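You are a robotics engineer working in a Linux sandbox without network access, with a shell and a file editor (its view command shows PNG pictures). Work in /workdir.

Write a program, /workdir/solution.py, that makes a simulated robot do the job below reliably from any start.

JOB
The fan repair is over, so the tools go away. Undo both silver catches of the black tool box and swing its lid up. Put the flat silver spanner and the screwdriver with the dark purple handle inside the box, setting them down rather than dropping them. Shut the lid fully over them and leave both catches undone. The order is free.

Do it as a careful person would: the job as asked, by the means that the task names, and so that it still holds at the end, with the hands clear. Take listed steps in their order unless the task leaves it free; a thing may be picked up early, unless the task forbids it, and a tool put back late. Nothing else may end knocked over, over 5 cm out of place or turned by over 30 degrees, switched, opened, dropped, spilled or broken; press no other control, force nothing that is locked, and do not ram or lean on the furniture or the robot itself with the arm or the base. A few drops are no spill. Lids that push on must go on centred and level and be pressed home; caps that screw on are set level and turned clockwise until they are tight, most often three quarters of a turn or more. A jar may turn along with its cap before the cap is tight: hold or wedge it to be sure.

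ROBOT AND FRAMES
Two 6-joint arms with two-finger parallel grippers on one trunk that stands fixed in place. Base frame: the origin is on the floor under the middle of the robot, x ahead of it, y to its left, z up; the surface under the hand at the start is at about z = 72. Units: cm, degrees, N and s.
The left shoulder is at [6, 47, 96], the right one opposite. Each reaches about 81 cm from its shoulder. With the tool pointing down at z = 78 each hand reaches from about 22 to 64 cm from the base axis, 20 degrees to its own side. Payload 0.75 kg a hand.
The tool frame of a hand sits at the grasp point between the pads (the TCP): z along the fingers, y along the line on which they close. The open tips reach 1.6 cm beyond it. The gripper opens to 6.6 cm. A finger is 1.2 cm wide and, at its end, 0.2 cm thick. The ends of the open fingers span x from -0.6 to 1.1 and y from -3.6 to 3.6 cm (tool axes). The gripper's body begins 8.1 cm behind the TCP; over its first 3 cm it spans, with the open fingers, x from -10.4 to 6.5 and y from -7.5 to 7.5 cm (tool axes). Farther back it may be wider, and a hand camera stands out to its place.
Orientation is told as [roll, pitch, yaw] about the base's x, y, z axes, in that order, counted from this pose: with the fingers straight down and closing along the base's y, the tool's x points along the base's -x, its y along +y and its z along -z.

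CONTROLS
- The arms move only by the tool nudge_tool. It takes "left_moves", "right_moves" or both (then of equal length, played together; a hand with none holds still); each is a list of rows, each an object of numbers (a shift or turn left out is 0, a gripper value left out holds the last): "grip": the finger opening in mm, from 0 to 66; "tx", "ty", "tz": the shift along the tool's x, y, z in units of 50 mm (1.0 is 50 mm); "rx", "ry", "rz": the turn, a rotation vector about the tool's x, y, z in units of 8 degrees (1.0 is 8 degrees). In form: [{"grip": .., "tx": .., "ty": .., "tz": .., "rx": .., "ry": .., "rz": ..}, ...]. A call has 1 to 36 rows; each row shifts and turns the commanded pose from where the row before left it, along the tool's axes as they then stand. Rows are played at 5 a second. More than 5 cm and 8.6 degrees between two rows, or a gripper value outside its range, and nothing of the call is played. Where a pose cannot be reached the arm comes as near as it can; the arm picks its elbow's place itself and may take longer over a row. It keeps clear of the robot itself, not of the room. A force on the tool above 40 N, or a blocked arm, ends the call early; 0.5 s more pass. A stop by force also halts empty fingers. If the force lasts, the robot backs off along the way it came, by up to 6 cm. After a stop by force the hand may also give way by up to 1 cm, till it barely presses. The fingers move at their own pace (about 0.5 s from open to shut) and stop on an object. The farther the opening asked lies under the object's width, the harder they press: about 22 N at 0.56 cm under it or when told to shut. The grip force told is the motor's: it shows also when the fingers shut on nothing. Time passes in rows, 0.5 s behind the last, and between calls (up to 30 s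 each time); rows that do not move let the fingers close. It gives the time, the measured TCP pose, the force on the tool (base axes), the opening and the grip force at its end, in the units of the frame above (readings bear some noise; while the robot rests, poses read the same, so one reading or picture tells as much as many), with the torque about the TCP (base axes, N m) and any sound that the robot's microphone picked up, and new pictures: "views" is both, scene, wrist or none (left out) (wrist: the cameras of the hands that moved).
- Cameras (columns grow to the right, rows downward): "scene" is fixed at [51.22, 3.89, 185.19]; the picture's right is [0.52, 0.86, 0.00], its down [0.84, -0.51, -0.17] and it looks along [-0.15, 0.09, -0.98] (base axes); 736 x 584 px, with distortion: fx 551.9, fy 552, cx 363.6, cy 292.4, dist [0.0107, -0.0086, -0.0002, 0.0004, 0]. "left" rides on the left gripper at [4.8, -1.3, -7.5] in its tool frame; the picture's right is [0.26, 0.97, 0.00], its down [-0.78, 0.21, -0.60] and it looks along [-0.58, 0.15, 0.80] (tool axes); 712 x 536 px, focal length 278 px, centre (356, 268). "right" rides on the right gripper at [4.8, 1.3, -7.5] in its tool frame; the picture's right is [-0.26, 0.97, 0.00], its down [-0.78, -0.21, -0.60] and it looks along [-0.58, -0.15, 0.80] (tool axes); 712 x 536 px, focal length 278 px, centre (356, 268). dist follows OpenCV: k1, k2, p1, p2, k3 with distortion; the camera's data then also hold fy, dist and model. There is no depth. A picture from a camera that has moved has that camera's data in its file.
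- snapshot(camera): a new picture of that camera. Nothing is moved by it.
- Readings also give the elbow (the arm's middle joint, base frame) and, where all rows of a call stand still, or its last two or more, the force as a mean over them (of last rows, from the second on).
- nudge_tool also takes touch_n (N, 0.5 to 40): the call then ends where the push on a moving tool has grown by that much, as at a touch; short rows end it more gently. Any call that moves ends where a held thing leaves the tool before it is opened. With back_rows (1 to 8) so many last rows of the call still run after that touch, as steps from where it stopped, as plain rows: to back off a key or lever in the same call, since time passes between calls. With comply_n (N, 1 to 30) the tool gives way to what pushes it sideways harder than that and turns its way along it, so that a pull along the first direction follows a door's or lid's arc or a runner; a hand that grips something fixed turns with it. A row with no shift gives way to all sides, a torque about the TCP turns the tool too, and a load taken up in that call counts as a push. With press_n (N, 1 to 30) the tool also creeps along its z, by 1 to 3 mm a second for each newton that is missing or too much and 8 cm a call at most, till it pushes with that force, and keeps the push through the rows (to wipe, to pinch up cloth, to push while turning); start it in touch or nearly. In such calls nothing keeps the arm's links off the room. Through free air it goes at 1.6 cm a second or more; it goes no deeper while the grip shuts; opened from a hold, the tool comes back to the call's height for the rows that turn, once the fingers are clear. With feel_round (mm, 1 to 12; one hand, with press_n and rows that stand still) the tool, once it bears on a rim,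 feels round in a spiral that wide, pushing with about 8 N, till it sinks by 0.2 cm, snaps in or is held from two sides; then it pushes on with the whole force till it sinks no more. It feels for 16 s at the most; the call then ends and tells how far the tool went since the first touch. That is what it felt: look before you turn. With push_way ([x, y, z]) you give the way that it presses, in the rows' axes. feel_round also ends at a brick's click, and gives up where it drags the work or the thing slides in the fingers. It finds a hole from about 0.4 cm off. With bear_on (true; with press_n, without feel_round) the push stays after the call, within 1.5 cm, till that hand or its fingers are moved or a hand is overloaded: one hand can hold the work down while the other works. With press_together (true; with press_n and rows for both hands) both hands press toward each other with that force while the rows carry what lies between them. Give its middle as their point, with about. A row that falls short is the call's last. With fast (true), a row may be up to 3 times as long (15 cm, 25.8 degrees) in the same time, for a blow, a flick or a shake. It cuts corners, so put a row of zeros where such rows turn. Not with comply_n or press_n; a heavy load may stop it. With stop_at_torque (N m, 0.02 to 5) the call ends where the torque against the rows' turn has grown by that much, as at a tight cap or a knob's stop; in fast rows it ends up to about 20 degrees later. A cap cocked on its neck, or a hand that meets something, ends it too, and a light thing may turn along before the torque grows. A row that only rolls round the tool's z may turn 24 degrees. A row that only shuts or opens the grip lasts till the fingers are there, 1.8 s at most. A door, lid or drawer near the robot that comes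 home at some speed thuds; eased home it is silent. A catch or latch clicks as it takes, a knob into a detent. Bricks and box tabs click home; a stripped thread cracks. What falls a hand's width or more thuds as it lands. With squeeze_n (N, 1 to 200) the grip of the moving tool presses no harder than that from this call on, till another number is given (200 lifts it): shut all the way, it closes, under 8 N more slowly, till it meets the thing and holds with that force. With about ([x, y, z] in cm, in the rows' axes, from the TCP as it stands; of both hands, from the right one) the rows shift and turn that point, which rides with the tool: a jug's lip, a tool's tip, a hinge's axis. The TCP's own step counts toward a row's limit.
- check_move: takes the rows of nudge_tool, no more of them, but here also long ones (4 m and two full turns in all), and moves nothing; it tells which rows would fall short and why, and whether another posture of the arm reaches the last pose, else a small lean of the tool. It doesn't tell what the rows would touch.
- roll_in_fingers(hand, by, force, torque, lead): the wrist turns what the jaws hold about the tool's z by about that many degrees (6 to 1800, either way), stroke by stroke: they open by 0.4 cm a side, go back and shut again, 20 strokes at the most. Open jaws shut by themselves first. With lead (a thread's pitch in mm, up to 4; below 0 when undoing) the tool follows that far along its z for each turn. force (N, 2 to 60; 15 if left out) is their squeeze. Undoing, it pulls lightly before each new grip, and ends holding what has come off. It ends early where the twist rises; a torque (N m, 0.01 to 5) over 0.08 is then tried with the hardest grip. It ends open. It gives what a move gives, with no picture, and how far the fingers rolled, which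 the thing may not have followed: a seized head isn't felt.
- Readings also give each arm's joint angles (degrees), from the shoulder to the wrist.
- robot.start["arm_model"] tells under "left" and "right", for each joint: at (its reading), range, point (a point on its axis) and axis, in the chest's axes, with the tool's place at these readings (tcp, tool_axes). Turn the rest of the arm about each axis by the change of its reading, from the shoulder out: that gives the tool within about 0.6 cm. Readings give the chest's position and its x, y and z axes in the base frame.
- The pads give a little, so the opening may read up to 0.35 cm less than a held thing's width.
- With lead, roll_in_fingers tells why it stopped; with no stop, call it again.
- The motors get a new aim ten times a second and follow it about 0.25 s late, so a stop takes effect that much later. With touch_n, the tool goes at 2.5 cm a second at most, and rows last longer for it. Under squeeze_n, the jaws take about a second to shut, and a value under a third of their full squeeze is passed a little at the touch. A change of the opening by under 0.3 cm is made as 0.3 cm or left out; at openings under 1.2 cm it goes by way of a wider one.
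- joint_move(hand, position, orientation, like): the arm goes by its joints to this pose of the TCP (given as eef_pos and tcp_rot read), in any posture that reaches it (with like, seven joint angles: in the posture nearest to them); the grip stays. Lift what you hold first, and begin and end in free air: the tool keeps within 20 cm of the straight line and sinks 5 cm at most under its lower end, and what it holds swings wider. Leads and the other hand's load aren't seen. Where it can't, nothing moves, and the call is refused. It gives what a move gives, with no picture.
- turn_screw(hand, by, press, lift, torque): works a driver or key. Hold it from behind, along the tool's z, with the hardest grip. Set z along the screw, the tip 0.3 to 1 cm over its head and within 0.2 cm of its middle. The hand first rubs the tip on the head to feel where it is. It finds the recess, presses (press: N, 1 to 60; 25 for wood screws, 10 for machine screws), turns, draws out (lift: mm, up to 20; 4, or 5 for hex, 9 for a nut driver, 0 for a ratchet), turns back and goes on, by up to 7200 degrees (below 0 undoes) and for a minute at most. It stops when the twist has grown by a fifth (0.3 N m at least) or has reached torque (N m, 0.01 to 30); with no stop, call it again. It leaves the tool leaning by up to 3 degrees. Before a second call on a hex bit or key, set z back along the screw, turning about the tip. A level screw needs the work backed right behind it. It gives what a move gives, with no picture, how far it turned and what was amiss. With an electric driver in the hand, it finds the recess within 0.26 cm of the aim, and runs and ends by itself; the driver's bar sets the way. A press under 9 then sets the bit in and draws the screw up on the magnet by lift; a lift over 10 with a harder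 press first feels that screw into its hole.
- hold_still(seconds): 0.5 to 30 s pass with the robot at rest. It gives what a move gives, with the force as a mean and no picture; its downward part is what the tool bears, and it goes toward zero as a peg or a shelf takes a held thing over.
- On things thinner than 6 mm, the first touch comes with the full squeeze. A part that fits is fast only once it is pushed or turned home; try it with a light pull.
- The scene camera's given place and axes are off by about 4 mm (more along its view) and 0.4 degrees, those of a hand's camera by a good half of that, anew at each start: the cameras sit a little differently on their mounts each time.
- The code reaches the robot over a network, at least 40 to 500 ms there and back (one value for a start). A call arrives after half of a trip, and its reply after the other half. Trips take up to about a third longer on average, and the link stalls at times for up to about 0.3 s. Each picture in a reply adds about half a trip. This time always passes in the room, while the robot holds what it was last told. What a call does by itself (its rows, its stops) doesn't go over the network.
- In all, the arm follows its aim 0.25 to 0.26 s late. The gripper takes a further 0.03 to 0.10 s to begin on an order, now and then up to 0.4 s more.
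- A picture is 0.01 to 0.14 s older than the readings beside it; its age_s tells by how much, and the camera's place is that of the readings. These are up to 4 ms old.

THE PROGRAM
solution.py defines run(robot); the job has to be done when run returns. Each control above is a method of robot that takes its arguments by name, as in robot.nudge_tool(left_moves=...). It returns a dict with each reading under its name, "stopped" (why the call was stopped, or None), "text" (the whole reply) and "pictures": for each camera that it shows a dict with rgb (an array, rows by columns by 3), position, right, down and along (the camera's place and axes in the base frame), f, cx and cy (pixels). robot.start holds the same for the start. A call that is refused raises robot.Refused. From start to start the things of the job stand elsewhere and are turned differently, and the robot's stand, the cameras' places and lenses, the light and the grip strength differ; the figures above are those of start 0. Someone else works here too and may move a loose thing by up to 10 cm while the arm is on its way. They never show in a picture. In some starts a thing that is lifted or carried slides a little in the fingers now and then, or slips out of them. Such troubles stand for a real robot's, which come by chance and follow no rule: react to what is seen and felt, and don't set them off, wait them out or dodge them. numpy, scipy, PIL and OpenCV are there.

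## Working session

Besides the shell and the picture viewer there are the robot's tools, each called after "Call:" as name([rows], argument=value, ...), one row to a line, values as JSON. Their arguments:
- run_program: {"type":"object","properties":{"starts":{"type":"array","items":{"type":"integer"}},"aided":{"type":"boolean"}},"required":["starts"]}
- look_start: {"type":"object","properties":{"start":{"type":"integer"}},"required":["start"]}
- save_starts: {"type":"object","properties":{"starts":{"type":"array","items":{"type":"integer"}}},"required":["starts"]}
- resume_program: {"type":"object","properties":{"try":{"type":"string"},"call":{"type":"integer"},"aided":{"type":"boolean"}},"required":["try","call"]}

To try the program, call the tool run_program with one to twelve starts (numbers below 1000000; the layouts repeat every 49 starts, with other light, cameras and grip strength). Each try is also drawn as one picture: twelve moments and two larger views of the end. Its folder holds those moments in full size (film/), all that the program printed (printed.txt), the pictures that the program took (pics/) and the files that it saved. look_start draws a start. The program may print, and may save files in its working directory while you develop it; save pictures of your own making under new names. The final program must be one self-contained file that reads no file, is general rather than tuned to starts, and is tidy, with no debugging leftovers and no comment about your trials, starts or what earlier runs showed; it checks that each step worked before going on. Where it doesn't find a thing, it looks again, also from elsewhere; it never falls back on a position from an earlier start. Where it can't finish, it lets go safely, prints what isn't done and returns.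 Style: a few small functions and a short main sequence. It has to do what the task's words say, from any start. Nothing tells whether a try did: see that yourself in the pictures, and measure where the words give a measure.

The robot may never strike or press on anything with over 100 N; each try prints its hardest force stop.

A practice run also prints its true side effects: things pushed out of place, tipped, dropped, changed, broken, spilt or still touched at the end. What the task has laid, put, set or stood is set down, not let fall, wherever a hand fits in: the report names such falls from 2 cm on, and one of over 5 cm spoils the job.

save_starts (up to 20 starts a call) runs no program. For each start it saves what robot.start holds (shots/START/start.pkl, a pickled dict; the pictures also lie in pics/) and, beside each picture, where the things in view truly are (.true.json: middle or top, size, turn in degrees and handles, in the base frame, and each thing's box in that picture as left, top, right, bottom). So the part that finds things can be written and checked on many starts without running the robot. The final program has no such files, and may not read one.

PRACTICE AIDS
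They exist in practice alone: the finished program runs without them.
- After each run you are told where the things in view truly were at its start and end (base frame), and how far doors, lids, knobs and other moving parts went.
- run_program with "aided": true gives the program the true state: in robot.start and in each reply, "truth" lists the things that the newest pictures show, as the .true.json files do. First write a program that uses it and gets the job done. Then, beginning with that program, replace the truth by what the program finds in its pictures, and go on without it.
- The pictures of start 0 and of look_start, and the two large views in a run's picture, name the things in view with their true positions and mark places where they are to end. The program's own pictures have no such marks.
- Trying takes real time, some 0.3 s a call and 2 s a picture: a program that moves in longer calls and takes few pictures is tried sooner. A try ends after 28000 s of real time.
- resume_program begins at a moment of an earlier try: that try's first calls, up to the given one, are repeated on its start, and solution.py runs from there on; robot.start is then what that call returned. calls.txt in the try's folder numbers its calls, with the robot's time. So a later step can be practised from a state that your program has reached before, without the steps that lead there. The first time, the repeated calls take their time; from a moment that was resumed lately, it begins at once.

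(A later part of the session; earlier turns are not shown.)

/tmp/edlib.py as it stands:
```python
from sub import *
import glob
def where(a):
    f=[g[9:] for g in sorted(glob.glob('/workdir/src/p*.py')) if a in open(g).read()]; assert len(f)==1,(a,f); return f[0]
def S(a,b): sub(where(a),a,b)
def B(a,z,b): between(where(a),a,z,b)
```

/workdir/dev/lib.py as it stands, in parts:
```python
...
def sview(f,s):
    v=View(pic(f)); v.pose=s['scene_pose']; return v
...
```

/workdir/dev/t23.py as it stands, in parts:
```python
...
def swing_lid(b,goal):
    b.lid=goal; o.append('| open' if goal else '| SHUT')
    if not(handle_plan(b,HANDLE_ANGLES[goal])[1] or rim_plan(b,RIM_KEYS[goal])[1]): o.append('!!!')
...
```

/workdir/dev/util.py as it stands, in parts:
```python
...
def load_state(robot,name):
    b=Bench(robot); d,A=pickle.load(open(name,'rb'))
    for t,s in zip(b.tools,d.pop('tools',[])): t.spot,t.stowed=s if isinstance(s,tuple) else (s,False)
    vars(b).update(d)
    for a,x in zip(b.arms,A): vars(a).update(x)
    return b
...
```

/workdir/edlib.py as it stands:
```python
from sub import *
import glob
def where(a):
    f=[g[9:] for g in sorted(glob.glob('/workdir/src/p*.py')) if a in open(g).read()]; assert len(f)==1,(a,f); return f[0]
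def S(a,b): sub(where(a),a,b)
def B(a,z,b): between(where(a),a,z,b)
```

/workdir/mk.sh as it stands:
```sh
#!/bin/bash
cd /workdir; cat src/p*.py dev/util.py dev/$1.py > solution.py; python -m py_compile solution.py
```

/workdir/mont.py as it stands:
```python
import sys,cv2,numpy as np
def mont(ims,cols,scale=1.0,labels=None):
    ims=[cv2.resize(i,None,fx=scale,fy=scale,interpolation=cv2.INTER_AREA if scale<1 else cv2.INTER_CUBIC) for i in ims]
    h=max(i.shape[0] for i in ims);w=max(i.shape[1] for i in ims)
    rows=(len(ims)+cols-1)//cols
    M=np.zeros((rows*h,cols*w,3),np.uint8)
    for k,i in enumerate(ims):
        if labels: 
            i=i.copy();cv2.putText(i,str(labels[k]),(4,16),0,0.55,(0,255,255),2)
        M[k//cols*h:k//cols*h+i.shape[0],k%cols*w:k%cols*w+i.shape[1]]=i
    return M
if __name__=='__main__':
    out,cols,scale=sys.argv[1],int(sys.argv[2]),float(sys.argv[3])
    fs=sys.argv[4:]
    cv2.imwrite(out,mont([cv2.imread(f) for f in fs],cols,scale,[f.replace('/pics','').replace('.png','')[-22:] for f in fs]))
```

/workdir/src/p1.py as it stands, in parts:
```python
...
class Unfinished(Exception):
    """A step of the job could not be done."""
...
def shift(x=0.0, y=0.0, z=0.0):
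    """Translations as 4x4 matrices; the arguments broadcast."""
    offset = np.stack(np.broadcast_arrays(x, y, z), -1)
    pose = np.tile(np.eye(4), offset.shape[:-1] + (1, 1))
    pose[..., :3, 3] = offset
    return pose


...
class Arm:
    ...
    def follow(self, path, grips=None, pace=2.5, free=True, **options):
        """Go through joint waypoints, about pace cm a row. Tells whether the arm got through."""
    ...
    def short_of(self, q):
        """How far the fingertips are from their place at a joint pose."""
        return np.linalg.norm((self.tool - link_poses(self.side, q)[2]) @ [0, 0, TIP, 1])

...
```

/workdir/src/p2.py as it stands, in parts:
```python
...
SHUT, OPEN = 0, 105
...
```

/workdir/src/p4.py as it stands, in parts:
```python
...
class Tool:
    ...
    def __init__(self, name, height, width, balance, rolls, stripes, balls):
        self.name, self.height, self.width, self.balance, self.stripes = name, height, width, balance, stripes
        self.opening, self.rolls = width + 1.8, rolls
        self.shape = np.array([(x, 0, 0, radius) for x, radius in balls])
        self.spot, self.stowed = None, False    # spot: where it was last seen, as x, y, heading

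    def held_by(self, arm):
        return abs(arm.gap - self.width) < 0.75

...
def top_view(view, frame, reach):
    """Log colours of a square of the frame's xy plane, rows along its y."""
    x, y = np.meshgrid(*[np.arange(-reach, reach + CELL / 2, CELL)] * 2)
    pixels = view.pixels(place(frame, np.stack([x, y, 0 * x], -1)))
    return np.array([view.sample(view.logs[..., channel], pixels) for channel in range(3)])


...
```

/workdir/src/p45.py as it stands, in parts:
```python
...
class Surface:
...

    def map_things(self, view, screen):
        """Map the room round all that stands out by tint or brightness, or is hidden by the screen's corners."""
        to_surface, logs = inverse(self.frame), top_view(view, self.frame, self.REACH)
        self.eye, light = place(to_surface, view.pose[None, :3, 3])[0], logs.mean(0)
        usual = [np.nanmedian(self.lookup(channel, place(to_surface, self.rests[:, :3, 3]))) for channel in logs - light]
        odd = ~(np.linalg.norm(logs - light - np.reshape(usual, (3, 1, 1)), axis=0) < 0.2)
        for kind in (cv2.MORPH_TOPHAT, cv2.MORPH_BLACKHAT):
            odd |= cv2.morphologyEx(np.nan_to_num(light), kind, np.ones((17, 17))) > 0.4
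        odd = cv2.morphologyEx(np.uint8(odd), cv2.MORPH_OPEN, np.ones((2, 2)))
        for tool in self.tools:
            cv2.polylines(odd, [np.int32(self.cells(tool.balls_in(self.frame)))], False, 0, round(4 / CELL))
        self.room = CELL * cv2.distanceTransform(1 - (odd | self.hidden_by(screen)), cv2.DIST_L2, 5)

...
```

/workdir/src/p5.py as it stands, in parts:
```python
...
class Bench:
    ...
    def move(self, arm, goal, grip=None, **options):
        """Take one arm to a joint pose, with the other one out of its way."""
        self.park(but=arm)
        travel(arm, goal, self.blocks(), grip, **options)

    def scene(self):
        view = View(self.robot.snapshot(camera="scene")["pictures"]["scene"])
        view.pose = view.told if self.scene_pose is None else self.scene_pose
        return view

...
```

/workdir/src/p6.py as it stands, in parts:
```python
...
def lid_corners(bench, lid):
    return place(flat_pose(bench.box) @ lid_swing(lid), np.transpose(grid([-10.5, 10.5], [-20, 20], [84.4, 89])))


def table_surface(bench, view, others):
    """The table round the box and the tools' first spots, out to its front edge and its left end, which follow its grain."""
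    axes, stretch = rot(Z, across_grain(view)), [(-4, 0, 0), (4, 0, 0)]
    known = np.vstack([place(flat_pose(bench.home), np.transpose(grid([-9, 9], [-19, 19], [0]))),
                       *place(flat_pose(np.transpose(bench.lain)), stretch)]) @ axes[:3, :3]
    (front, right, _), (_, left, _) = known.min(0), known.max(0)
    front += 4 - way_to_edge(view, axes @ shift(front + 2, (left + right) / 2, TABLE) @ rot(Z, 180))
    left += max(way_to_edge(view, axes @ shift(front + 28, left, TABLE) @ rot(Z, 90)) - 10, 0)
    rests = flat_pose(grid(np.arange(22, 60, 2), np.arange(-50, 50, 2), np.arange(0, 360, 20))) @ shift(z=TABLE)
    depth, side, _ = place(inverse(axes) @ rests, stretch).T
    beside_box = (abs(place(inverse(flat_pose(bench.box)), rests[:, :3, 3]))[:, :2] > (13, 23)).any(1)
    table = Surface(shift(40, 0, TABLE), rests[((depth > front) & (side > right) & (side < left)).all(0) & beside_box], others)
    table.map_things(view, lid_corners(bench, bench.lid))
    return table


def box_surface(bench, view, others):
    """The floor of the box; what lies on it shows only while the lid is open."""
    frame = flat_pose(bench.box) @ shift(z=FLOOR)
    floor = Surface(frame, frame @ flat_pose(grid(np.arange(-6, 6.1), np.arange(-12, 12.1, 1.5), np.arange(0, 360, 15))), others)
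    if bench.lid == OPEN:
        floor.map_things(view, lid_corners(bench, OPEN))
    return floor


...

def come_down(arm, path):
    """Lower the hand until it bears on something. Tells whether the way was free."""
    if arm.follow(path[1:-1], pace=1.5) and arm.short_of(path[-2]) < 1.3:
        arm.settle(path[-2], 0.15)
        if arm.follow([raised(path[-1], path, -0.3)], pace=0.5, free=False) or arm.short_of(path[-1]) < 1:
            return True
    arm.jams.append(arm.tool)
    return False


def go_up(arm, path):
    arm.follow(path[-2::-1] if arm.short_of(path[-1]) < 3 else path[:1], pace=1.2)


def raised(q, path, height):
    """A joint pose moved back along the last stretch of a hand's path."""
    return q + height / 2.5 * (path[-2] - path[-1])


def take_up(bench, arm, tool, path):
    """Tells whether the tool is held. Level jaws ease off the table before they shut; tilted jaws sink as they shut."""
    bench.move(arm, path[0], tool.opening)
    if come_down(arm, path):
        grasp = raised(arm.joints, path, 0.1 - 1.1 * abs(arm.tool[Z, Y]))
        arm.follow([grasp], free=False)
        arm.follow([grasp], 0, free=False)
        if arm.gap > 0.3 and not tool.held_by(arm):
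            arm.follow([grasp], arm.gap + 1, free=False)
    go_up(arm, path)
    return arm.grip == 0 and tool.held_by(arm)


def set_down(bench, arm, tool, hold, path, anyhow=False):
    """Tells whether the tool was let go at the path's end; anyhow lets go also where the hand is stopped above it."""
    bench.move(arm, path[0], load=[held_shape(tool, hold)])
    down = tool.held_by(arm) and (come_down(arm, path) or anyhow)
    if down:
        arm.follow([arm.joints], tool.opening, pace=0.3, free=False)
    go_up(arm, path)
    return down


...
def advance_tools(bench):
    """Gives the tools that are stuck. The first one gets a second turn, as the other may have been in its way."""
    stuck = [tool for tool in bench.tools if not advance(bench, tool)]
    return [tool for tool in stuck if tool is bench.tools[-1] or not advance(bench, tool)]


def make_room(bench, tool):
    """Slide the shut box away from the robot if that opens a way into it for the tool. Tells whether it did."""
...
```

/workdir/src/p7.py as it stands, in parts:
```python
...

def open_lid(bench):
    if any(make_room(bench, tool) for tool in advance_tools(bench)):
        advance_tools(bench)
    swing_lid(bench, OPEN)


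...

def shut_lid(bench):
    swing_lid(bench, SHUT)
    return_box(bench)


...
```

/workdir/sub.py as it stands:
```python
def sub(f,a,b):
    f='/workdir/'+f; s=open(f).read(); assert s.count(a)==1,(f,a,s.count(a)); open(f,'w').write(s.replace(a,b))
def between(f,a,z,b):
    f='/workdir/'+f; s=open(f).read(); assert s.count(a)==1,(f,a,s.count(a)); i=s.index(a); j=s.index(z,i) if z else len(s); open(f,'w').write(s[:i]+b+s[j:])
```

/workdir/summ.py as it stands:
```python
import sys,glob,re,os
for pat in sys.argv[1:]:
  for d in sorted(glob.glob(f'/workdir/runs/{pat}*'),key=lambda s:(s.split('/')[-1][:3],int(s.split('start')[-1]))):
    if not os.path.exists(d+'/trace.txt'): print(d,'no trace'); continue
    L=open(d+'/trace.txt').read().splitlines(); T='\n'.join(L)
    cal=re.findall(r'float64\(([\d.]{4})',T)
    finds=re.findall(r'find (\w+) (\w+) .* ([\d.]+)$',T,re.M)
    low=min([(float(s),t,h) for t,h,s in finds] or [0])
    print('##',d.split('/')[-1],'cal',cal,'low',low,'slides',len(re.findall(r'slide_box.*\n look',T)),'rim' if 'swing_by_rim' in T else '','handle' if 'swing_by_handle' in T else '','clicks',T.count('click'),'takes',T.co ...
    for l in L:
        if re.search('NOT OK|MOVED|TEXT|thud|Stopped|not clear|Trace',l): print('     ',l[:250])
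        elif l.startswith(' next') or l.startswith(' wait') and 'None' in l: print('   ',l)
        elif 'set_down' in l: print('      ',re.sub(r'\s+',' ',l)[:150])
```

View /workdir/v/a.png

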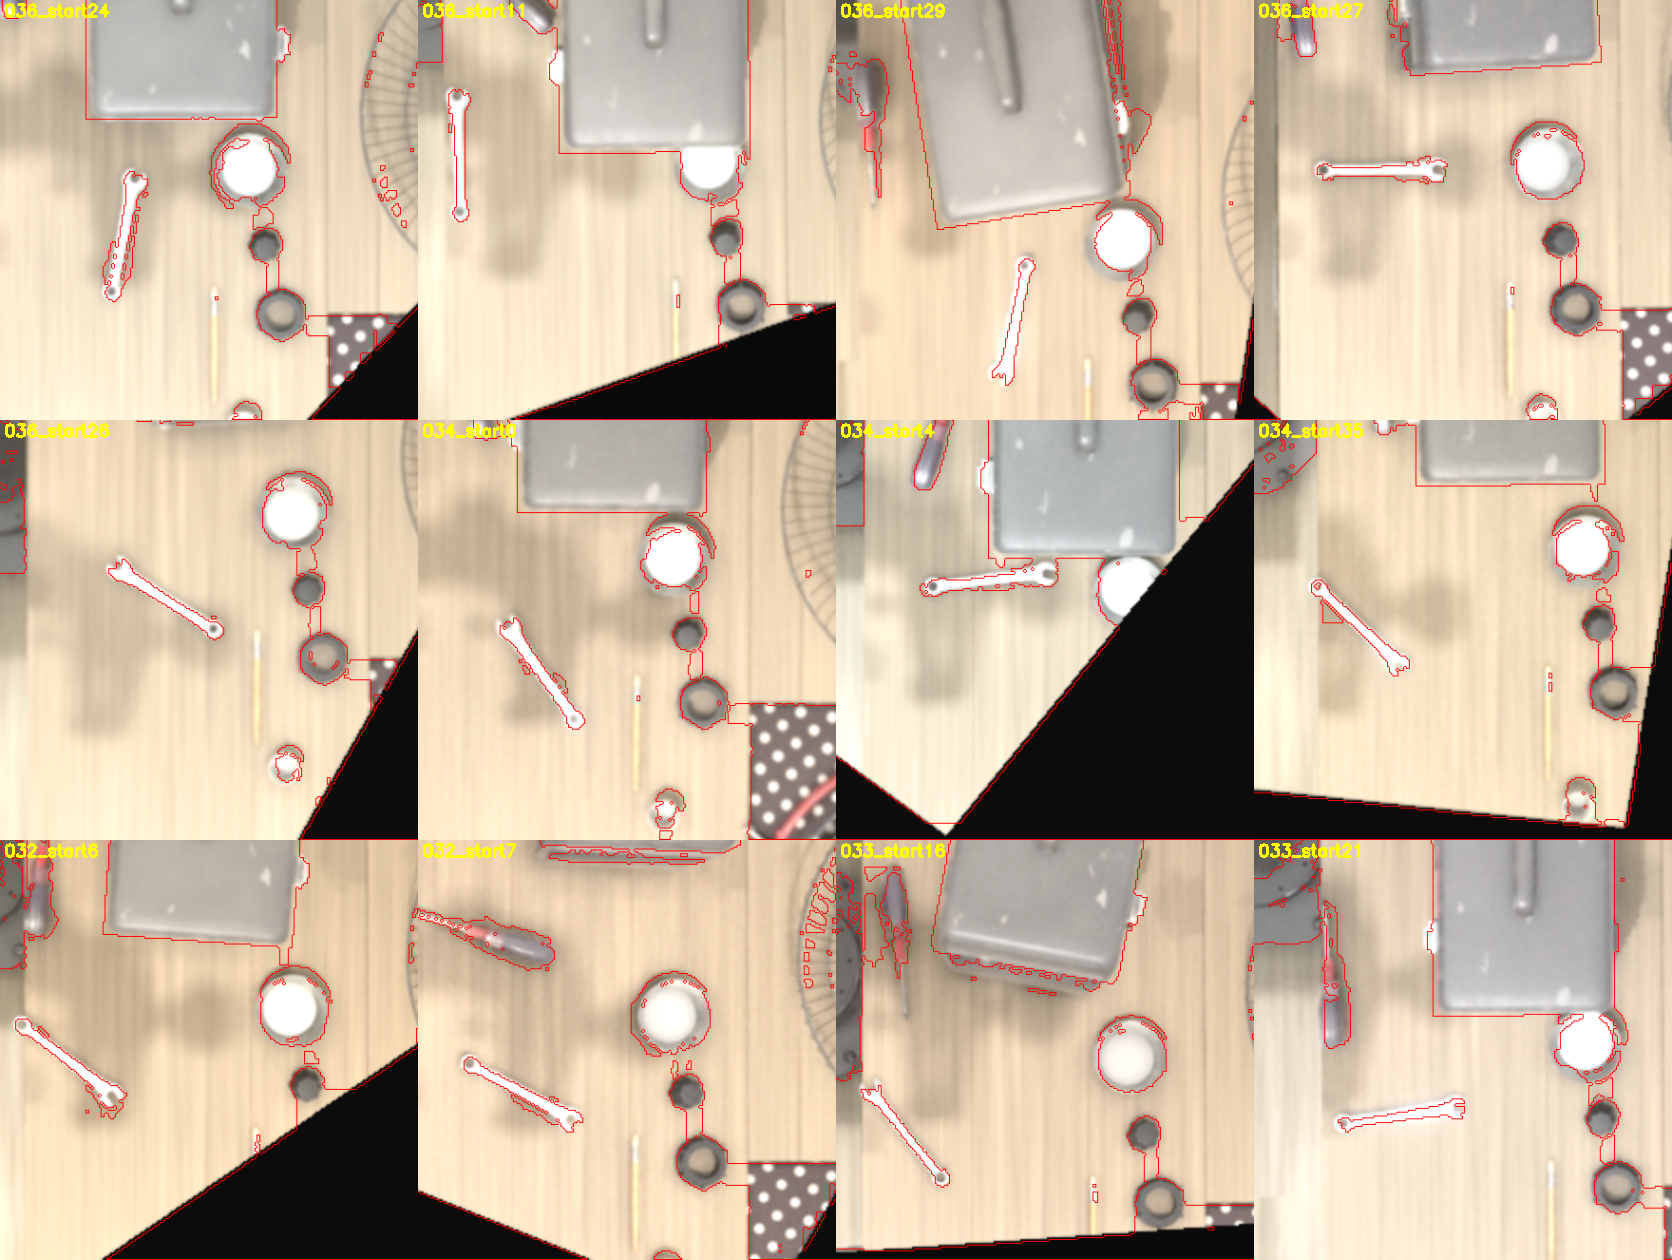

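```bash
cd /workdir; cat > dev/t43.py <<'E'
exec(open('/workdir/dev/lib.py').read())
class R: start={'left_joint angles':[0]*7,'right_joint angles':[0]*7}
ims=[];lab=[]
for run in sys.argv[1:]:
    b=load_state(R,f'/workdir/runs/{run}/s1.pkl')
    f=sorted(glob.glob(f'/workdir/runs/{run}/pics/*scene.png'))[4]; view=sview(f,vars(b))
    L=np.nan_to_num(top_view(view,shift(40,0,72),55))
    r=cv2.morphologyEx(L[0],cv2.MORPH_GRADIENT,np.ones((3,3)))
    t=cv2.morphologyEx(L[0],cv2.MORPH_TOPHAT,np.ones((7,7)))
    k=cv2.morphologyEx(L[2],cv2.MORPH_BLACKHAT,np.ones((7,7)))
    im=np.uint8(np.clip(np.dstack([k,t,t])/0.3,0,1)*255); im[t>0.14]=(0,0,255); im[k>0.2]=(0,255,0)
    ims.append(cv2.resize(im[::-1][:,:],None,fx=2,fy=2)[::-1][440:,280:720]); lab.append(run)
cv2.imwrite('v/a.png',mont(ims,4,0.95,lab))
E
python dev/t43.py 036_start24 036_start11 036_start29 036_start27 036_start26 034_start0 034_start4 034_start35 032_start6 032_start7 033_start16 033_start21
```

```text
(no output)
```

View /workdir/v/a.png

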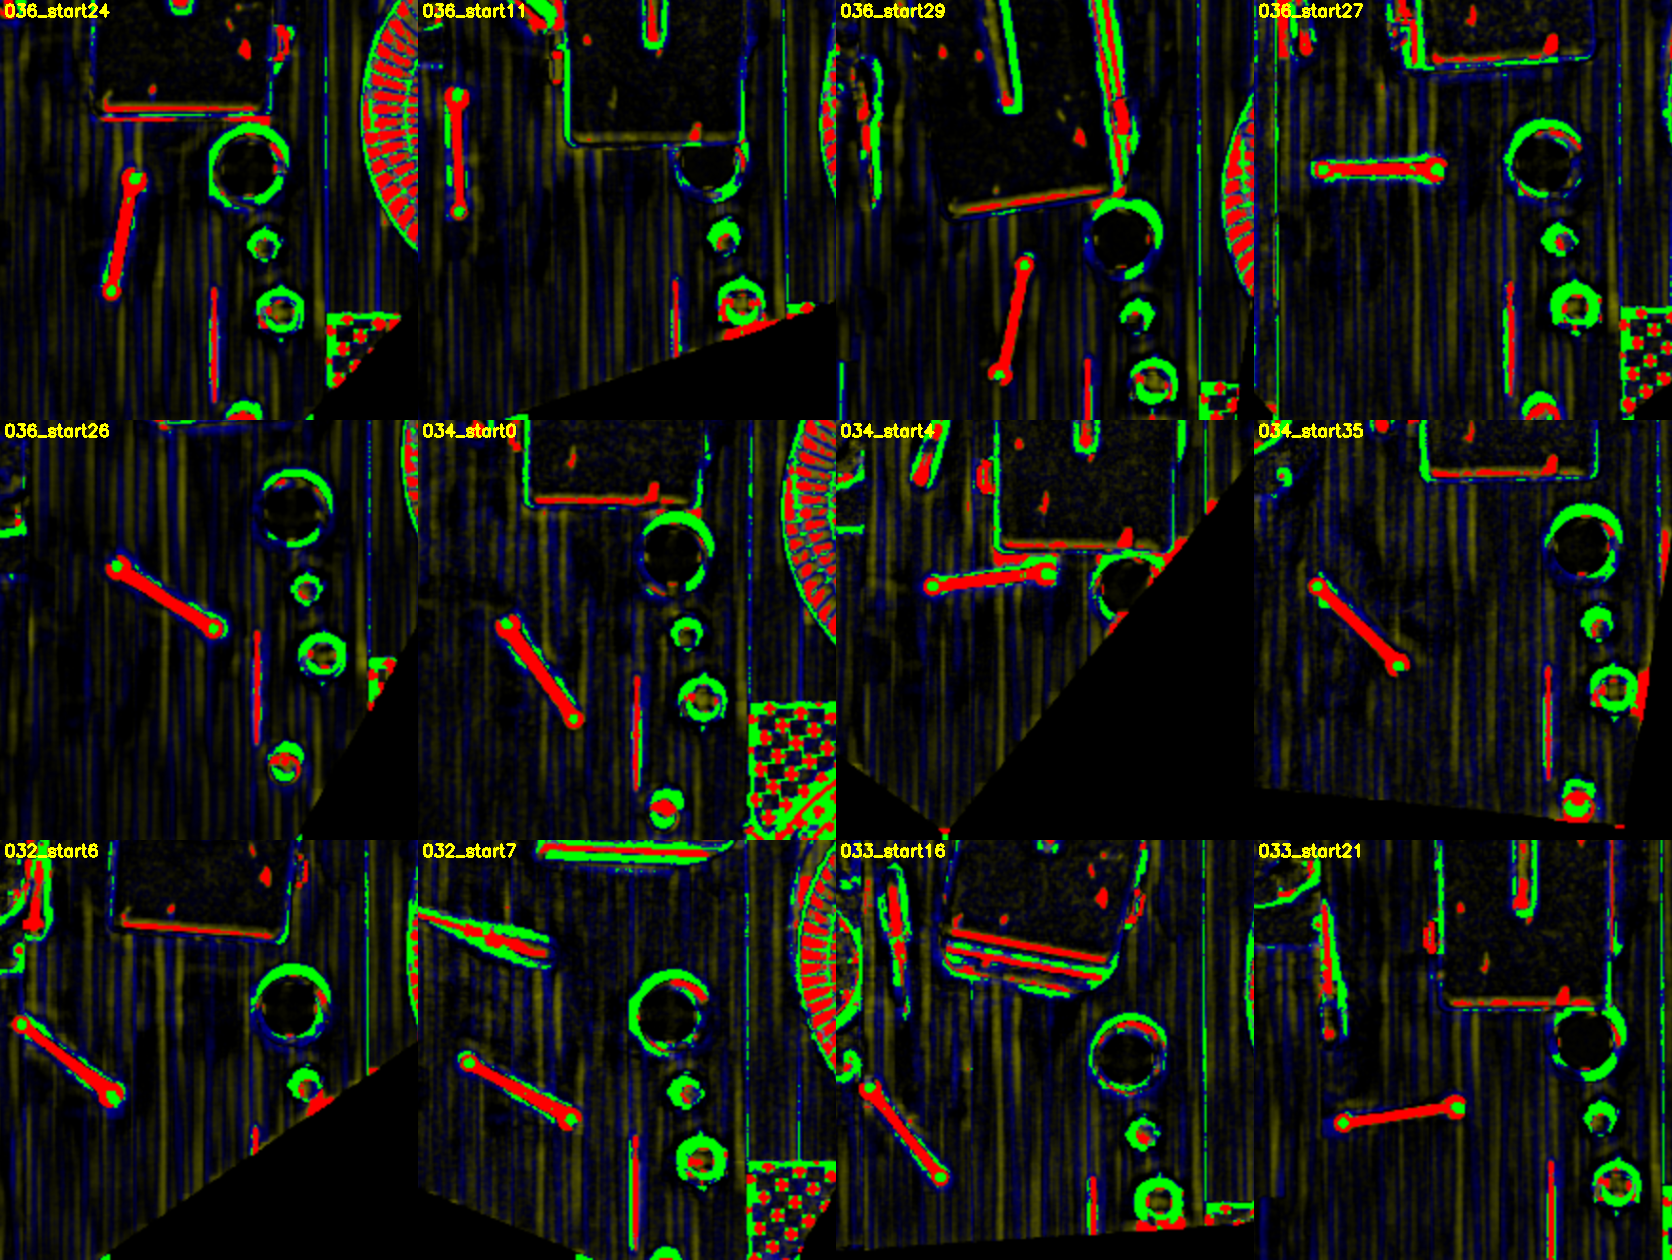

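```bash
cd /workdir; cat > /tmp/ed.py <<'E'
from edlib import *
S('''    def map_things(self, view, screen):
        """Map the room round all that stands out by tint or brightness, or is hidden by the screen's corners."""''','''    def map_things(self, view, screen, grain):
        """Map the room round all that stands out from the grain by tint or brightness, or that the screen hides."""''')
S('''        for kind in (cv2.MORPH_TOPHAT, cv2.MORPH_BLACKHAT):
            odd |= cv2.morphologyEx(np.nan_to_num(light), kind, np.ones((17, 17))) > 0.4
''','''        for band, kind, size, least in ((light, cv2.MORPH_TOPHAT, 17, 0.4), (light, cv2.MORPH_BLACKHAT, 17, 0.4),
                                        (logs[0], cv2.MORPH_TOPHAT, 7, grain)):
            odd |= cv2.morphologyEx(np.nan_to_num(band), kind, np.ones((size, size))) > least
''')
S("table.map_things(view, lid_corners(bench, bench.lid))","table.map_things(view, lid_corners(bench, bench.lid), 0.14)")
S("floor.map_things(view, lid_corners(bench, OPEN))","floor.map_things(view, lid_corners(bench, OPEN), 0.5)")
S('''def come_down(arm, path):
    """Lower the hand until it bears on something. Tells whether the way was free."""''','''def come_down(arm, path, beyond=0.3):
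    """Lower the hand until it bears on something. Tells whether the way was free."""''')
S("raised(path[-1], path, -0.3)","raised(path[-1], path, -beyond)")
B('def take_up(bench','def set_down','''def take_up(bench, arm, tool, path):
    """Tells whether the tool is held. Level jaws ease off the table before they shut; tilted jaws sink as they shut."""
    bench.move(arm, path[0], tool.opening)
    deeper = 0.15 * min(tool.misses, 2)
    if come_down(arm, path, 0.3 + deeper):
        grasp = raised(arm.joints, path, 0.1 - deeper / 2 - 1.1 * abs(arm.tool[Z, Y]))
        arm.follow([grasp], free=False)
        if arm.short_of(grasp) > 0.25:
            arm.follow([grasp])
        arm.follow([grasp], 0, free=False)
        if arm.gap > 0.3 and not tool.held_by(arm):
            arm.follow([grasp], arm.gap + 1, free=False)
    go_up(arm, path)
    held = arm.grip == 0 and tool.held_by(arm)
    tool.misses = 0 if held else tool.misses + 1
    return held


''')
S('''        self.spot, self.stowed = None, False    # spot: where it was last seen, as x, y, heading
''','''        self.spot, self.stowed, self.misses = None, False, 0    # spot: where it was last seen, as x, y, heading
''')
B('def open_lid(bench):','def shut_lid','''def open_lid(bench, stuck=()):
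    if any(make_room(bench, tool) for tool in stuck or advance_tools(bench)) or stuck:
        advance_tools(bench)
    swing_lid(bench, OPEN)


def put_tools_in(bench):
    """If the open lid hides a tool or bars the way to it, the lid is shut once more while the tool is moved."""
    stuck = advance_tools(bench)
    if stuck:
        swing_lid(bench, SHUT)
        open_lid(bench, stuck)
        for tool in advance_tools(bench):
            raise Unfinished(f"the {tool.name} could not be brought into the box")


''')
E
PYTHONPATH=/workdir python /tmp/ed.py; ./mk.sh e20
```

```text
(no output)
```

Call:
run_program(starts=[26,1,8,9,10,13,15,17], aided=true)

```text
start 26: the program ran to its end; ended at 693 s after 191 calls; force stops 0; side effects: none; picture: runs/037_start26/film.png
truly, at the start (base frame, cm): left tool box catch middle [59.1, -31.1, 84.3], turned to 0.0 degrees (shut 0.0, open 100.0); right tool box catch middle [60.7, -8.7, 84.3], turned to 0.0 degrees (shut 0.0, open 100.0); tool box lid middle [48.7, -19.1, 88.7], turned to -0.0 degrees (shut 0.0, open 105.0); spanner middle [41.3, 23.0, 72.4], turned -147.0 degrees; tool box middle [48.6, -19.1, 78.1], turned 86.0 degrees; cross-head screwdriver middle [26.7, -14.8, 73.5], turned 67.0 degrees
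truly, at the end (base frame, cm): left tool box catch middle [63.7, -30.5, 81.4], turned to 100.0 degrees (shut 0.0, open 100.0); right tool box catch middle [63.4, -8.1, 81.4], turned to 100.0 degrees (shut 0.0, open 100.0); tool box lid middle [33.5, -19.6, 93.8], turned to 105.0 degrees (shut 0.0, open 105.0); spanner middle [41.3, 23.0, 72.4], turned -147.0 degrees; tool box middle [51.0, -19.4, 78.1], turned 91.0 degrees; cross-head screwdriver middle [47.4, -21.5, 73.7], turned -119.0 degrees
truly, parts that move: left tool box catch turns from 0 (shut) to 100 (open) degrees: 0 at the start, 0 to 100 on the way, 100 at the end; right tool box catch turns from 0 (shut) to 100 (open) degrees: 0 at the start, 0 to 100 on the way, 100 at the end; tool box lid turns from 0 (shut) to 105 (open) degrees: -0 at the start, -0 to 105 on the way, 105 at the end
Stopped: the spanner could not be brought into the box. Not done: put the tools in, shut the lid.

start 1: the program ran to its end; ended at 443 s after 119 calls; force stops 0; side effects: none; picture: runs/037_start1/film.png
truly, at the start (base frame, cm): left tool box catch middle [35.8, 6.1, 84.3], turned to 0.0 degrees (shut 0.0, open 100.0); right tool box catch middle [33.5, -16.2, 84.3], turned to 0.0 degrees (shut 0.0, open 100.0); tool box lid middle [45.8, -6.2, 88.7], turned to -0.0 degrees (shut 0.0, open 105.0); spanner middle [33.3, 44.8, 72.4], turned 156.0 degrees; tool box middle [45.9, -6.2, 78.1], turned -96.0 degrees; cross-head screwdriver middle [31.8, 26.3, 73.5], turned 113.0 degrees
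truly, at the end (base frame, cm): left tool box catch middle [33.8, 5.9, 81.4], turned to 100.0 degrees (shut 0.0, open 100.0); right tool box catch middle [31.9, -16.4, 81.4], turned to 100.0 degrees (shut 0.0, open 100.0); tool box lid middle [45.2, -6.2, 88.7], turned to -0.0 degrees (shut 0.0, open 105.0); spanner middle [47.5, -9.0, 73.6], turned -143.0 degrees; tool box middle [45.3, -6.2, 78.1], turned -95.0 degrees; cross-head screwdriver middle [43.8, -9.2, 74.4], turned -134.0 degrees
truly, parts that move: left tool box catch turns from 0 (shut) to 100 (open) degrees: 0 at the start, 0 to 100 on the way, 100 at the end; right tool box catch turns from 0 (shut) to 100 (open) degrees: 0 at the start, 0 to 100 on the way, 100 at the end; tool box lid turns from 0 (shut) to 105 (open) degrees: -0 at the start, -0 to 105 on the way, -0 at the end; rim ring clip turns from 0 (shut) to 80 (open) degrees: 80 at the start, 80 to 80 on the way, 80 at the end
Both tools are in the box, the lid is shut and the catches are undone.

start 8: the program ran to its end; ended at 516 s after 150 calls; force stops 0; side effects: none; picture: runs/037_start8/film.png
truly, at the start (base frame, cm): left tool box catch middle [39.2, 6.4, 84.3], turned to 0.0 degrees (shut 0.0, open 100.0); right tool box catch middle [42.7, -15.7, 84.3], turned to 0.0 degrees (shut 0.0, open 100.0); tool box lid middle [52.0, -2.8, 88.7], turned to -0.0 degrees (shut 0.0, open 105.0); spanner middle [36.1, 35.6, 72.4], turned 152.0 degrees; tool box middle [52.1, -2.8, 78.1], turned -81.0 degrees; cross-head screwdriver middle [31.1, 17.3, 73.5], turned 100.0 degrees
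truly, at the end (base frame, cm): left tool box catch middle [37.9, 9.6, 81.4], turned to 100.0 degrees (shut 0.0, open 100.0); right tool box catch middle [41.0, -12.6, 81.4], turned to 100.0 degrees (shut 0.0, open 100.0); tool box lid middle [51.7, 0.2, 88.7], turned to -0.0 degrees (shut 0.0, open 105.0); spanner middle [56.0, -2.7, 72.8], turned -111.0 degrees; tool box middle [51.8, 0.2, 78.1], turned -82.0 degrees; cross-head screwdriver middle [54.0, -8.0, 74.2], turned -83.0 degrees
truly, parts that move: left tool box catch turns from 0 (shut) to 100 (open) degrees: 0 at the start, 0 to 100 on the way, 100 at the end; right tool box catch turns from 0 (shut) to 100 (open) degrees: 0 at the start, 0 to 100 on the way, 100 at the end; tool box lid turns from 0 (shut) to 105 (open) degrees: -0 at the start, -0 to 105 on the way, -0 at the end; right table drawer slides from 0 (shut) to 300 (open) mm: 0 at the start, 0 to 0 on the way, 0 at the end; left table drawer slides from 0 (shut) to 300 (open) mm: 0 at the start, 0 to 0 on the way, 0 at the end
Both tools are in the box, the lid is shut and the catches are undone.

start 9: the program ran to its end; ended at 492 s after 151 calls; force stops 0; side effects: none; picture: runs/037_start9/film.png
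truly, at the start (base frame, cm): left tool box catch middle [39.6, 6.2, 84.3], turned to 0.0 degrees (shut 0.0, open 100.0); right tool box catch middle [39.6, -16.2, 84.3], turned to 0.0 degrees (shut 0.0, open 100.0); tool box lid middle [50.8, -5.0, 88.7], turned to -0.0 degrees (shut 0.0, open 105.0); spanner middle [37.3, 29.7, 72.4], turned 128.0 degrees; tool box middle [50.9, -5.0, 78.1], turned -90.0 degrees; cross-head screwdriver middle [32.0, 1.0, 73.5], turned -120.0 degrees
truly, at the end (base frame, cm): left tool box catch middle [38.2, 4.3, 81.4], turned to 100.0 degrees (shut 0.0, open 100.0); right tool box catch middle [38.8, -18.0, 81.4], turned to 100.0 degrees (shut 0.0, open 100.0); tool box lid middle [50.9, -6.5, 88.7], turned to -0.0 degrees (shut 0.0, open 105.0); spanner middle [54.2, -8.0, 72.8], turned 61.0 degrees; tool box middle [51.0, -6.5, 78.1], turned -89.0 degrees; cross-head screwdriver middle [53.4, -12.4, 74.6], turned -91.0 degrees
truly, parts that move: left tool box catch turns from 0 (shut) to 100 (open) degrees: 0 at the start, 0 to 100 on the way, 100 at the end; right tool box catch turns from 0 (shut) to 100 (open) degrees: 0 at the start, 0 to 100 on the way, 100 at the end; tool box lid turns from 0 (shut) to 105 (open) degrees: -0 at the start, -0 to 105 on the way, -0 at the end; right table drawer slides from 0 (shut) to 300 (open) mm: 0 at the start, 0 to 0 on the way, 0 at the end; left table drawer slides from 0 (shut) to 300 (open) mm: 0 at the start, 0 to 0 on the way, 0 at the end; rim ring clip turns from 0 (shut) to 80 (open) degrees: 80 at the start, 80 to 80 on the way, 80 at the end
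Both tools are in the box, the lid is shut and the catches are undone.

start 10: the program ran to its end; ended at 476 s after 146 calls; force stops 0; side effects: none; picture: runs/037_start10/film.png
truly, at the start (base frame, cm): left tool box catch middle [40.5, -1.6, 84.3], turned to 0.0 degrees (shut 0.0, open 100.0); right tool box catch middle [39.3, -24.0, 84.3], turned to 0.0 degrees (shut 0.0, open 100.0); tool box lid middle [51.1, -13.4, 88.7], turned to -0.0 degrees (shut 0.0, open 105.0); spanner middle [32.4, 26.3, 72.4], turned -5.0 degrees; tool box middle [51.2, -13.4, 78.1], turned -93.0 degrees; cross-head screwdriver middle [30.8, -8.3, 73.5], turned -118.0 degrees
truly, at the end (base frame, cm): left tool box catch middle [38.0, -2.0, 83.2], turned to 48.1 degrees (shut 0.0, open 100.0); right tool box catch middle [37.3, -24.4, 81.4], turned to 100.0 degrees (shut 0.0, open 100.0); tool box lid middle [50.1, -13.6, 88.7], turned to -0.0 degrees (shut 0.0, open 105.0); spanner middle [50.8, -12.4, 72.8], turned 164.0 degrees; tool box middle [50.2, -13.6, 78.1], turned -92.0 degrees; cross-head screwdriver middle [52.9, -18.9, 73.7], turned -107.0 degrees
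truly, parts that move: left tool box catch turns from 0 (shut) to 100 (open) degrees: 0 at the start, 0 to 100 on the way, 48.1 at the end; right tool box catch turns from 0 (shut) to 100 (open) degrees: 0 at the start, 0 to 100 on the way, 100 at the end; tool box lid turns from 0 (shut) to 105 (open) degrees: -0 at the start, -0 to 105 on the way, -0 at the end; right table drawer slides from 0 (shut) to 300 (open) mm: 0 at the start, 0 to 0 on the way, 0 at the end; left table drawer slides from 0 (shut) to 300 (open) mm: 0 at the start, 0 to 0 on the way, 0 at the end
Both tools are in the box, the lid is shut and the catches are undone.

start 13: the program ran to its end; ended at 488 s after 158 calls; force stops 0; side effects: none; picture: runs/037_start13/film.png
truly, at the start (base frame, cm): left tool box catch middle [39.6, 6.2, 84.3], turned to 0.0 degrees (shut 0.0, open 100.0); right tool box catch middle [39.6, -16.2, 84.3], turned to 0.0 degrees (shut 0.0, open 100.0); tool box lid middle [50.8, -5.0, 88.7], turned to -0.0 degrees (shut 0.0, open 105.0); spanner middle [37.6, 35.2, 72.4], turned -24.0 degrees; tool box middle [50.9, -5.0, 78.1], turned -90.0 degrees; cross-head screwdriver middle [32.1, 12.5, 73.5], turned -114.0 degrees
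truly, at the end (base frame, cm): left tool box catch middle [37.7, 4.7, 81.4], turned to 100.0 degrees (shut 0.0, open 100.0); right tool box catch middle [38.1, -17.7, 81.4], turned to 100.0 degrees (shut 0.0, open 100.0); tool box lid middle [50.3, -6.3, 88.7], turned to -0.0 degrees (shut 0.0, open 105.0); spanner middle [54.6, -9.1, 72.8], turned -104.0 degrees; tool box middle [50.4, -6.3, 78.1], turned -89.0 degrees; cross-head screwdriver middle [51.6, -14.4, 73.7], turned -93.0 degrees
truly, parts that move: left tool box catch turns from 0 (shut) to 100 (open) degrees: 0 at the start, 0 to 100 on the way, 100 at the end; right tool box catch turns from 0 (shut) to 100 (open) degrees: 0 at the start, 0 to 100 on the way, 100 at the end; tool box lid turns from 0 (shut) to 105 (open) degrees: -0 at the start, -0 to 105 on the way, -0 at the end; rim ring clip turns from 0 (shut) to 80 (open) degrees: 80 at the start, 80 to 80 on the way, 80 at the end
Both tools are in the box, the lid is shut and the catches are undone.

start 15: the program ran to its end; ended at 453 s after 133 calls; force stops 0; side effects: none; picture: runs/037_start15/film.png
truly, at the start (base frame, cm): left tool box catch middle [36.9, 1.0, 84.3], turned to 0.0 degrees (shut 0.0, open 100.0); right tool box catch middle [36.7, -21.4, 84.3], turned to 0.0 degrees (shut 0.0, open 100.0); tool box lid middle [48.0, -10.3, 88.7], turned to -0.0 degrees (shut 0.0, open 105.0); spanner middle [30.7, 24.9, 72.4], turned 130.0 degrees; tool box middle [48.1, -10.3, 78.1], turned -91.0 degrees; cross-head screwdriver middle [28.1, -15.6, 73.5], turned -119.0 degrees
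truly, at the end (base frame, cm): left tool box catch middle [35.1, 0.8, 81.4], turned to 100.0 degrees (shut 0.0, open 100.0); right tool box catch middle [35.1, -21.6, 81.4], turned to 100.0 degrees (shut 0.0, open 100.0); tool box lid middle [47.5, -10.4, 88.7], turned to -0.0 degrees (shut 0.0, open 105.0); spanner middle [48.0, -8.5, 72.8], turned 166.0 degrees; tool box middle [47.6, -10.4, 78.1], turned -90.0 degrees; cross-head screwdriver middle [50.2, -16.9, 73.6], turned -87.0 degrees
truly, parts that move: left tool box catch turns from 0 (shut) to 100 (open) degrees: 0 at the start, 0 to 100 on the way, 100 at the end; right tool box catch turns from 0 (shut) to 100 (open) degrees: 0 at the start, 0 to 100 on the way, 100 at the end; tool box lid turns from 0 (shut) to 105 (open) degrees: -0 at the start, -0 to 105 on the way, -0 at the end; right table drawer slides from 0 (shut) to 300 (open) mm: 0 at the start, 0 to 0 on the way, 0 at the end
Both tools are in the box, the lid is shut and the catches are undone.

start 17: the program ran to its end; ended at 463 s after 131 calls; force stops 0; side effects: none; picture: runs/037_start17/film.png
truly, at the start (base frame, cm): left tool box catch middle [44.6, 6.2, 84.3], turned to 0.0 degrees (shut 0.0, open 100.0); right tool box catch middle [44.6, -16.2, 84.3], turned to 0.0 degrees (shut 0.0, open 100.0); tool box lid middle [55.8, -5.0, 88.7], turned to -0.0 degrees (shut 0.0, open 105.0); spanner middle [38.2, 25.3, 72.4], turned -43.0 degrees; tool box middle [55.9, -5.0, 78.1], turned -90.0 degrees; cross-head screwdriver middle [39.0, -6.5, 73.5], turned -113.0 degrees
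truly, at the end (base frame, cm): left tool box catch middle [41.8, 1.4, 81.4], turned to 100.0 degrees (shut 0.0, open 100.0); right tool box catch middle [41.9, -21.0, 81.4], turned to 100.0 degrees (shut 0.0, open 100.0); tool box lid middle [71.9, -9.6, 93.8], turned to 105.0 degrees (shut 0.0, open 105.0); spanner middle [54.7, -7.6, 72.8], turned 151.0 degrees; tool box middle [54.4, -9.7, 78.1], turned -90.0 degrees; cross-head screwdriver middle [39.0, -6.5, 73.5], turned -113.0 degrees
truly, parts that move: left tool box catch turns from 0 (shut) to 100 (open) degrees: 0 at the start, 0 to 100 on the way, 100 at the end; right tool box catch turns from 0 (shut) to 100 (open) degrees: 0 at the start, 0 to 100 on the way, 100 at the end; tool box lid turns from 0 (shut) to 105 (open) degrees: -0 at the start, -0 to 105 on the way, 105 at the end; right table drawer slides from 0 (shut) to 300 (open) mm: 0 at the start, 0 to 0 on the way, 0 at the end
Stopped: the screwdriver could not be brought into the box. Not done: put the tools in, shut the lid.
```

```bash
cd /workdir; python summ.py 037 | cut -c1-190
```

```text
## 037_start1 cal ['0.60'] low (0.51, 'scr', 'None') slides 0 rim  clicks 2 takes 6 sets 2
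     next spa l [ 20 180] -3 -> [45.2 -6.1 72.4] 144 10 10s
     next spa l [0 0] 0 -> [47.  -7.8 72.4] 39 -30 9s
      TEXT ['left_force: [-11.9, 16.0, 1.9]', 'left_grip_force: 21.4', 'stopped in row 7 (left hand): the held thing left the tool; the commanded pose is now the measured one'] [54. 67. 44. 
         come_down l 325.0 err [ 0.  -0.3  0.7] gap 0.0 ner [47.3, -9.0, 73.6] -143.0 t6 ver [31.8, 26.3, 73.5] 113.0 t0  NOT OK stopped in row 7 (left hand): the held thing left the tool; t
        set_down l 327.5 err [ 0.3 -0.4 0.9] gap 3.34 ner [47.3, -9.0, 73.6] -143.0 t6 ver [31.8, 26.3, 73.5] 113.0 t0 
     next scr l [-10   0] 30 -> [ 44.8 -10.5  72.4] -125 30 21s
        set_down l 393.6 err [ 0.2 -0.2 0.1] gap 4.4 ner [47.3, -9.0, 73.6] -143.0 t6 ver [44.9, -10.3, 75.6] -132.0 t11 
      MOVED cross-head screwdriver [ 44.9 -10.3  75.6] [43.7 -9.2 74.4] go_up 396.9
## 037_start8 cal ['0.48'] low (0.33, 'scr', 'None') slides 1 rim  clicks 2 takes 4 sets 2
      MOVED tool box [52.1 -2.8 78.1] [51.3  0.5 78.1] swing_by_rim 244.3
     next spa l [-10 180] 0 -> [54.4 -1.8 72.4] -111 30 12s
        set_down l 302.1 err [0.2 0.1 0.1] gap 3.26 ner [55.1, -2.1, 72.8] -111.0 t1 ver [31.1, 17.3, 73.5] 100.0 t0 
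     next scr l [-30 180] -40 -> [53.1 -6.6 72.4] -81 10 17s
        set_down l 377.2 err [ 0.2 -0. 0.1] gap 4.39 ner [55.4, -2.3, 72.8] -111.0 t1 ver [53.5, -7.6, 74.2] -82.0 t90 
## 037_start9 cal ['0.54'] low (0.69, 'spa', 'None') slides 0 rim  clicks 2 takes 8 sets 4
     next scr r [ 20 180] 20 -> [ 30. -16.  72.] -59 0 8s
        set_down r 178.3 err [0.1 0.2 0.1] gap 4.42 ner [37.3, 29.7, 72.4] 128.0 t1 ver [30.2, -16.0, 73.3] -60.0 t30 
     next spa l [ 20 180] 0 -> [34. -8. 72.] 119 0 6s
        set_down l 333.6 err [ 0.1 -0.2 0.1] gap 3.33 ner [33.9, -8.8, 72.4] -60.0 t1 ver [30.2, -16.0, 73.3] -60.0 t30 
     next spa r [ 20 180] 0 -> [54.5 -8.  72.4] -118 10 6s
        set_down r 388.1 err [0.3 0.3 0.2] gap 3.25 ner [54.0, -8.0, 72.8] 61.0 t1 ver [30.2, -16.0, 73.3] -60.0 t30 
     next scr r [ 10 180] 0 -> [ 53.6 -12.5  72.4] -88 10 3s
        set_down r 437.6 err [0.5 0. 0.3] gap 4.37 ner [54.0, -8.0, 72.8] 61.0 t1 ver [53.2, -12.5, 74.7] -91.0 t22 
## 037_start10 cal ['0.95'] low (0.51, 'scr', 'None') slides 0 rim  clicks 2 takes 8 sets 3
     next spa l [-10 180] 0 -> [30.  8. 72.] -100 0 15s
        set_down l 277.9 err [-0. 0. -0.1] gap 3.32 ner [30.0, 7.6, 72.4] 81.0 t1 ver [30.8, -8.3, 73.5] -118.0 t0 
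     next spa r [ 10 180] 0 -> [ 50.3 -12.5  72.4] -17 10 5s
     next spa r [ 10 180] 0 -> [ 50.3 -12.6  72.4] -17 10 5s
        set_down r 366.0 err [0.3 0.3 0.3] gap 3.28 ner [50.8, -12.3, 72.8] 164.0 t1 ver [30.8, -8.3, 73.5] -118.0 t0 
     next scr r [ 10 180] 30 -> [ 52.1 -18.6  72.4] -107 10 8s
        set_down r 422.8 err [ 0.1 -0. 0. ] gap 4.43 ner [50.9, -12.3, 72.8] 164.0 t1 ver [52.9, -18.8, 73.7] -107.0 t30 
## 037_start13 cal ['0.50'] low (0.44, 'scr', 'None') slides 0 rim  clicks 2 takes 8 sets 4
     next spa l [  0 180] 0 -> [30. -4. 72.] 80 0 9s
        set_down l 282.5 err [ 0.2 -0.3 0. ] gap 3.25 ner [30.4, -4.2, 72.4] -99.0 t1 ver [32.1, 12.5, 73.5] -114.0 t0 
     next spa r [-10   0] 0 -> [53.2 -9.7 72.4] 75 -10 4s
        set_down r 334.6 err [0.5 0.1 0.3] gap 3.29 ner [54.1, -9.2, 72.8] -104.0 t1 ver [32.1, 12.5, 73.5] -114.0 t0 
     next scr l [-20   0] 0 -> [ 32. -14.  72.] -80 0 7s
        set_down l 385.8 err [ 0.1 -0.3 0.3] gap 4.4 ner [54.1, -9.2, 72.8] -104.0 t1 ver [31.6, -14.1, 73.3] -80.0 t30 
     next scr r [  0 180] 0 -> [ 52.3 -14.2  72.4] -89 10 4s
        set_down r 432.2 err [ 0.2 0.2 -0. ] gap 4.43 ner [54.3, -9.1, 72.8] -104.0 t1 ver [51.7, -14.2, 73.8] -94.0 t80 
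## 037_start15 cal ['0.59'] low (0.64, 'spa', 'None') slides 0 rim  clicks 2 takes 6 sets 3
     next spa l [  0 180] 0 -> [28. -4. 72.] 80 0 6s
        set_down l 284.1 err [-0. 0.1 -0. ] gap 3.33 ner [27.8, -3.7, 72.4] 81.0 t1 ver [28.1, -15.6, 73.5] -119.0 t0 
     next spa r [-10   0] 0 -> [48.  -8.8 72.4] 164 -10 6s
        set_down r 344.1 err [0.2 0.3 0. ] gap 3.26 ner [47.9, -8.5, 72.8] 165.0 t1 ver [28.1, -15.6, 73.5] -119.0 t0 
     next scr r [ 10 180] 15 -> [ 49.9 -16.3  72.4] -90 10 10s
        set_down r 398.7 err [0.4 0.2 0.1] gap 4.38 ner [47.9, -8.5, 72.8] 165.0 t1 ver [50.1, -16.9, 73.6] -88.0 t29 
## 037_start17 cal ['0.52'] low (0.47, 'scr', 'None') slides 0 rim  clicks 2 takes 4 sets 2
     next spa l [  0 180] 0 -> [34. -2. 72.] 80 0 5s
        set_down l 272.4 err [-0.1 -0.3 -0.1] gap 3.26 ner [34.3, -2.7, 72.4] -100.0 t1 ver [39.0, -6.5, 73.5] -113.0 t0 
     next spa r [0 0] 0 -> [55.6 -5.5 72.4] -28 20 8s
        set_down r 323.8 err [0.2 0.3 0.2] gap 3.24 ner [55.9, -5.6, 72.8] 152.0 t1 ver [39.0, -6.5, 73.5] -113.0 t0 
     next scr None 8s
      MOVED spanner [56.  -5.7 72.8] [55.2 -4.4 72.8] swing_by_rim 367.4
      MOVED tape measure [ 61.5 -15.7  75.7] [ 60.4 -14.6  75.7] swing_by_rim 367.4
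      MOVED pliers [ 52.2 -15.8  73.2] [ 51.1 -14.4  73.2] swing_by_rim 367.4
         swing_by_rim r 381.3 err [-0.  -0.2 -0.3] gap 6.6 l 100.0 r 100.0 lid -0.0 box [54.7, -6.5, 78.1] -91.0 t0 heard: thud 
     wait scr None 7s
     wait scr None 7s
      MOVED spanner [55.1 -4.3 72.8] [54.8 -7.3 72.8] swing_by_rim 431.5
      MOVED tape measure [ 60.3 -14.5  75.7] [ 60.3 -17.3  75.7] swing_by_rim 431.5
      MOVED pliers [ 51.  -14.4  73.2] [ 51.  -17.4  73.2] swing_by_rim 431.5
      MOVED masking tape [54.9  4.5 73.6] [54.4  1.6 73.6] swing_by_rim 431.5
     next scr None 8s
      Stopped: the screwdriver could not be brought into the box. Not done: put the tools in, shut the lid.
## 037_start26 cal ['0.57'] low (0.73, 'scr', 'None') slides 4  handle clicks 2 takes 4 sets 2
     next scr r [30  0] 5 -> [30.  8. 72.] -100 0 19s
        set_down r 190.5 err [0.2 0.3 0.2] gap 4.39 ner [41.3, 23.0, 72.4] -147.0 t1 ver [30.8, 7.8, 73.3] -100.0 t30 
      MOVED tool box [ 47.7 -19.   78.1] [ 38.7 -19.2  78.1] slide_box 303.7
      MOVED tool box [ 38.7 -19.2  78.1] [ 48.1 -19.1  78.1] slide_box 353.1
     next spa None 7s
     next scr r [ 20 180] 20 -> [ 44.7 -19.7  72.4] -125 -20 9s
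        set_down r 495.2 err [-0.1 0.1 0. ] gap 4.33 ner [41.3, 23.0, 72.4] -147.0 t1 ver [44.0, -20.9, 73.7] -126.0 t90 
     next spa None 8s
      MOVED tool box [ 47.5 -19.2  78.1] [ 51.2 -19.4  78.1] slide_box 588.0
      MOVED cross-head screwdriver [ 43.6 -20.9  73.7] [ 47.5 -21.5  73.7] slide_box 588.0
      MOVED tape measure [ 42.6 -10.5  75.7] [ 45.3 -11.3  75.7] slide_box 588.0
      MOVED pliers [ 51.9 -11.7  73.2] [ 54.7 -11.3  73.2] slide_box 588.0
      MOVED masking tape [ 46.3 -30.2  73.6] [ 51.2 -30.4  73.6] slide_box 588.0
     wait spa None 11s
     wait spa None 11s
     next spa None 9s
     next spa None 9s
      Stopped: the spanner could not be brought into the box. Not done: put the tools in, shut the lid.
```

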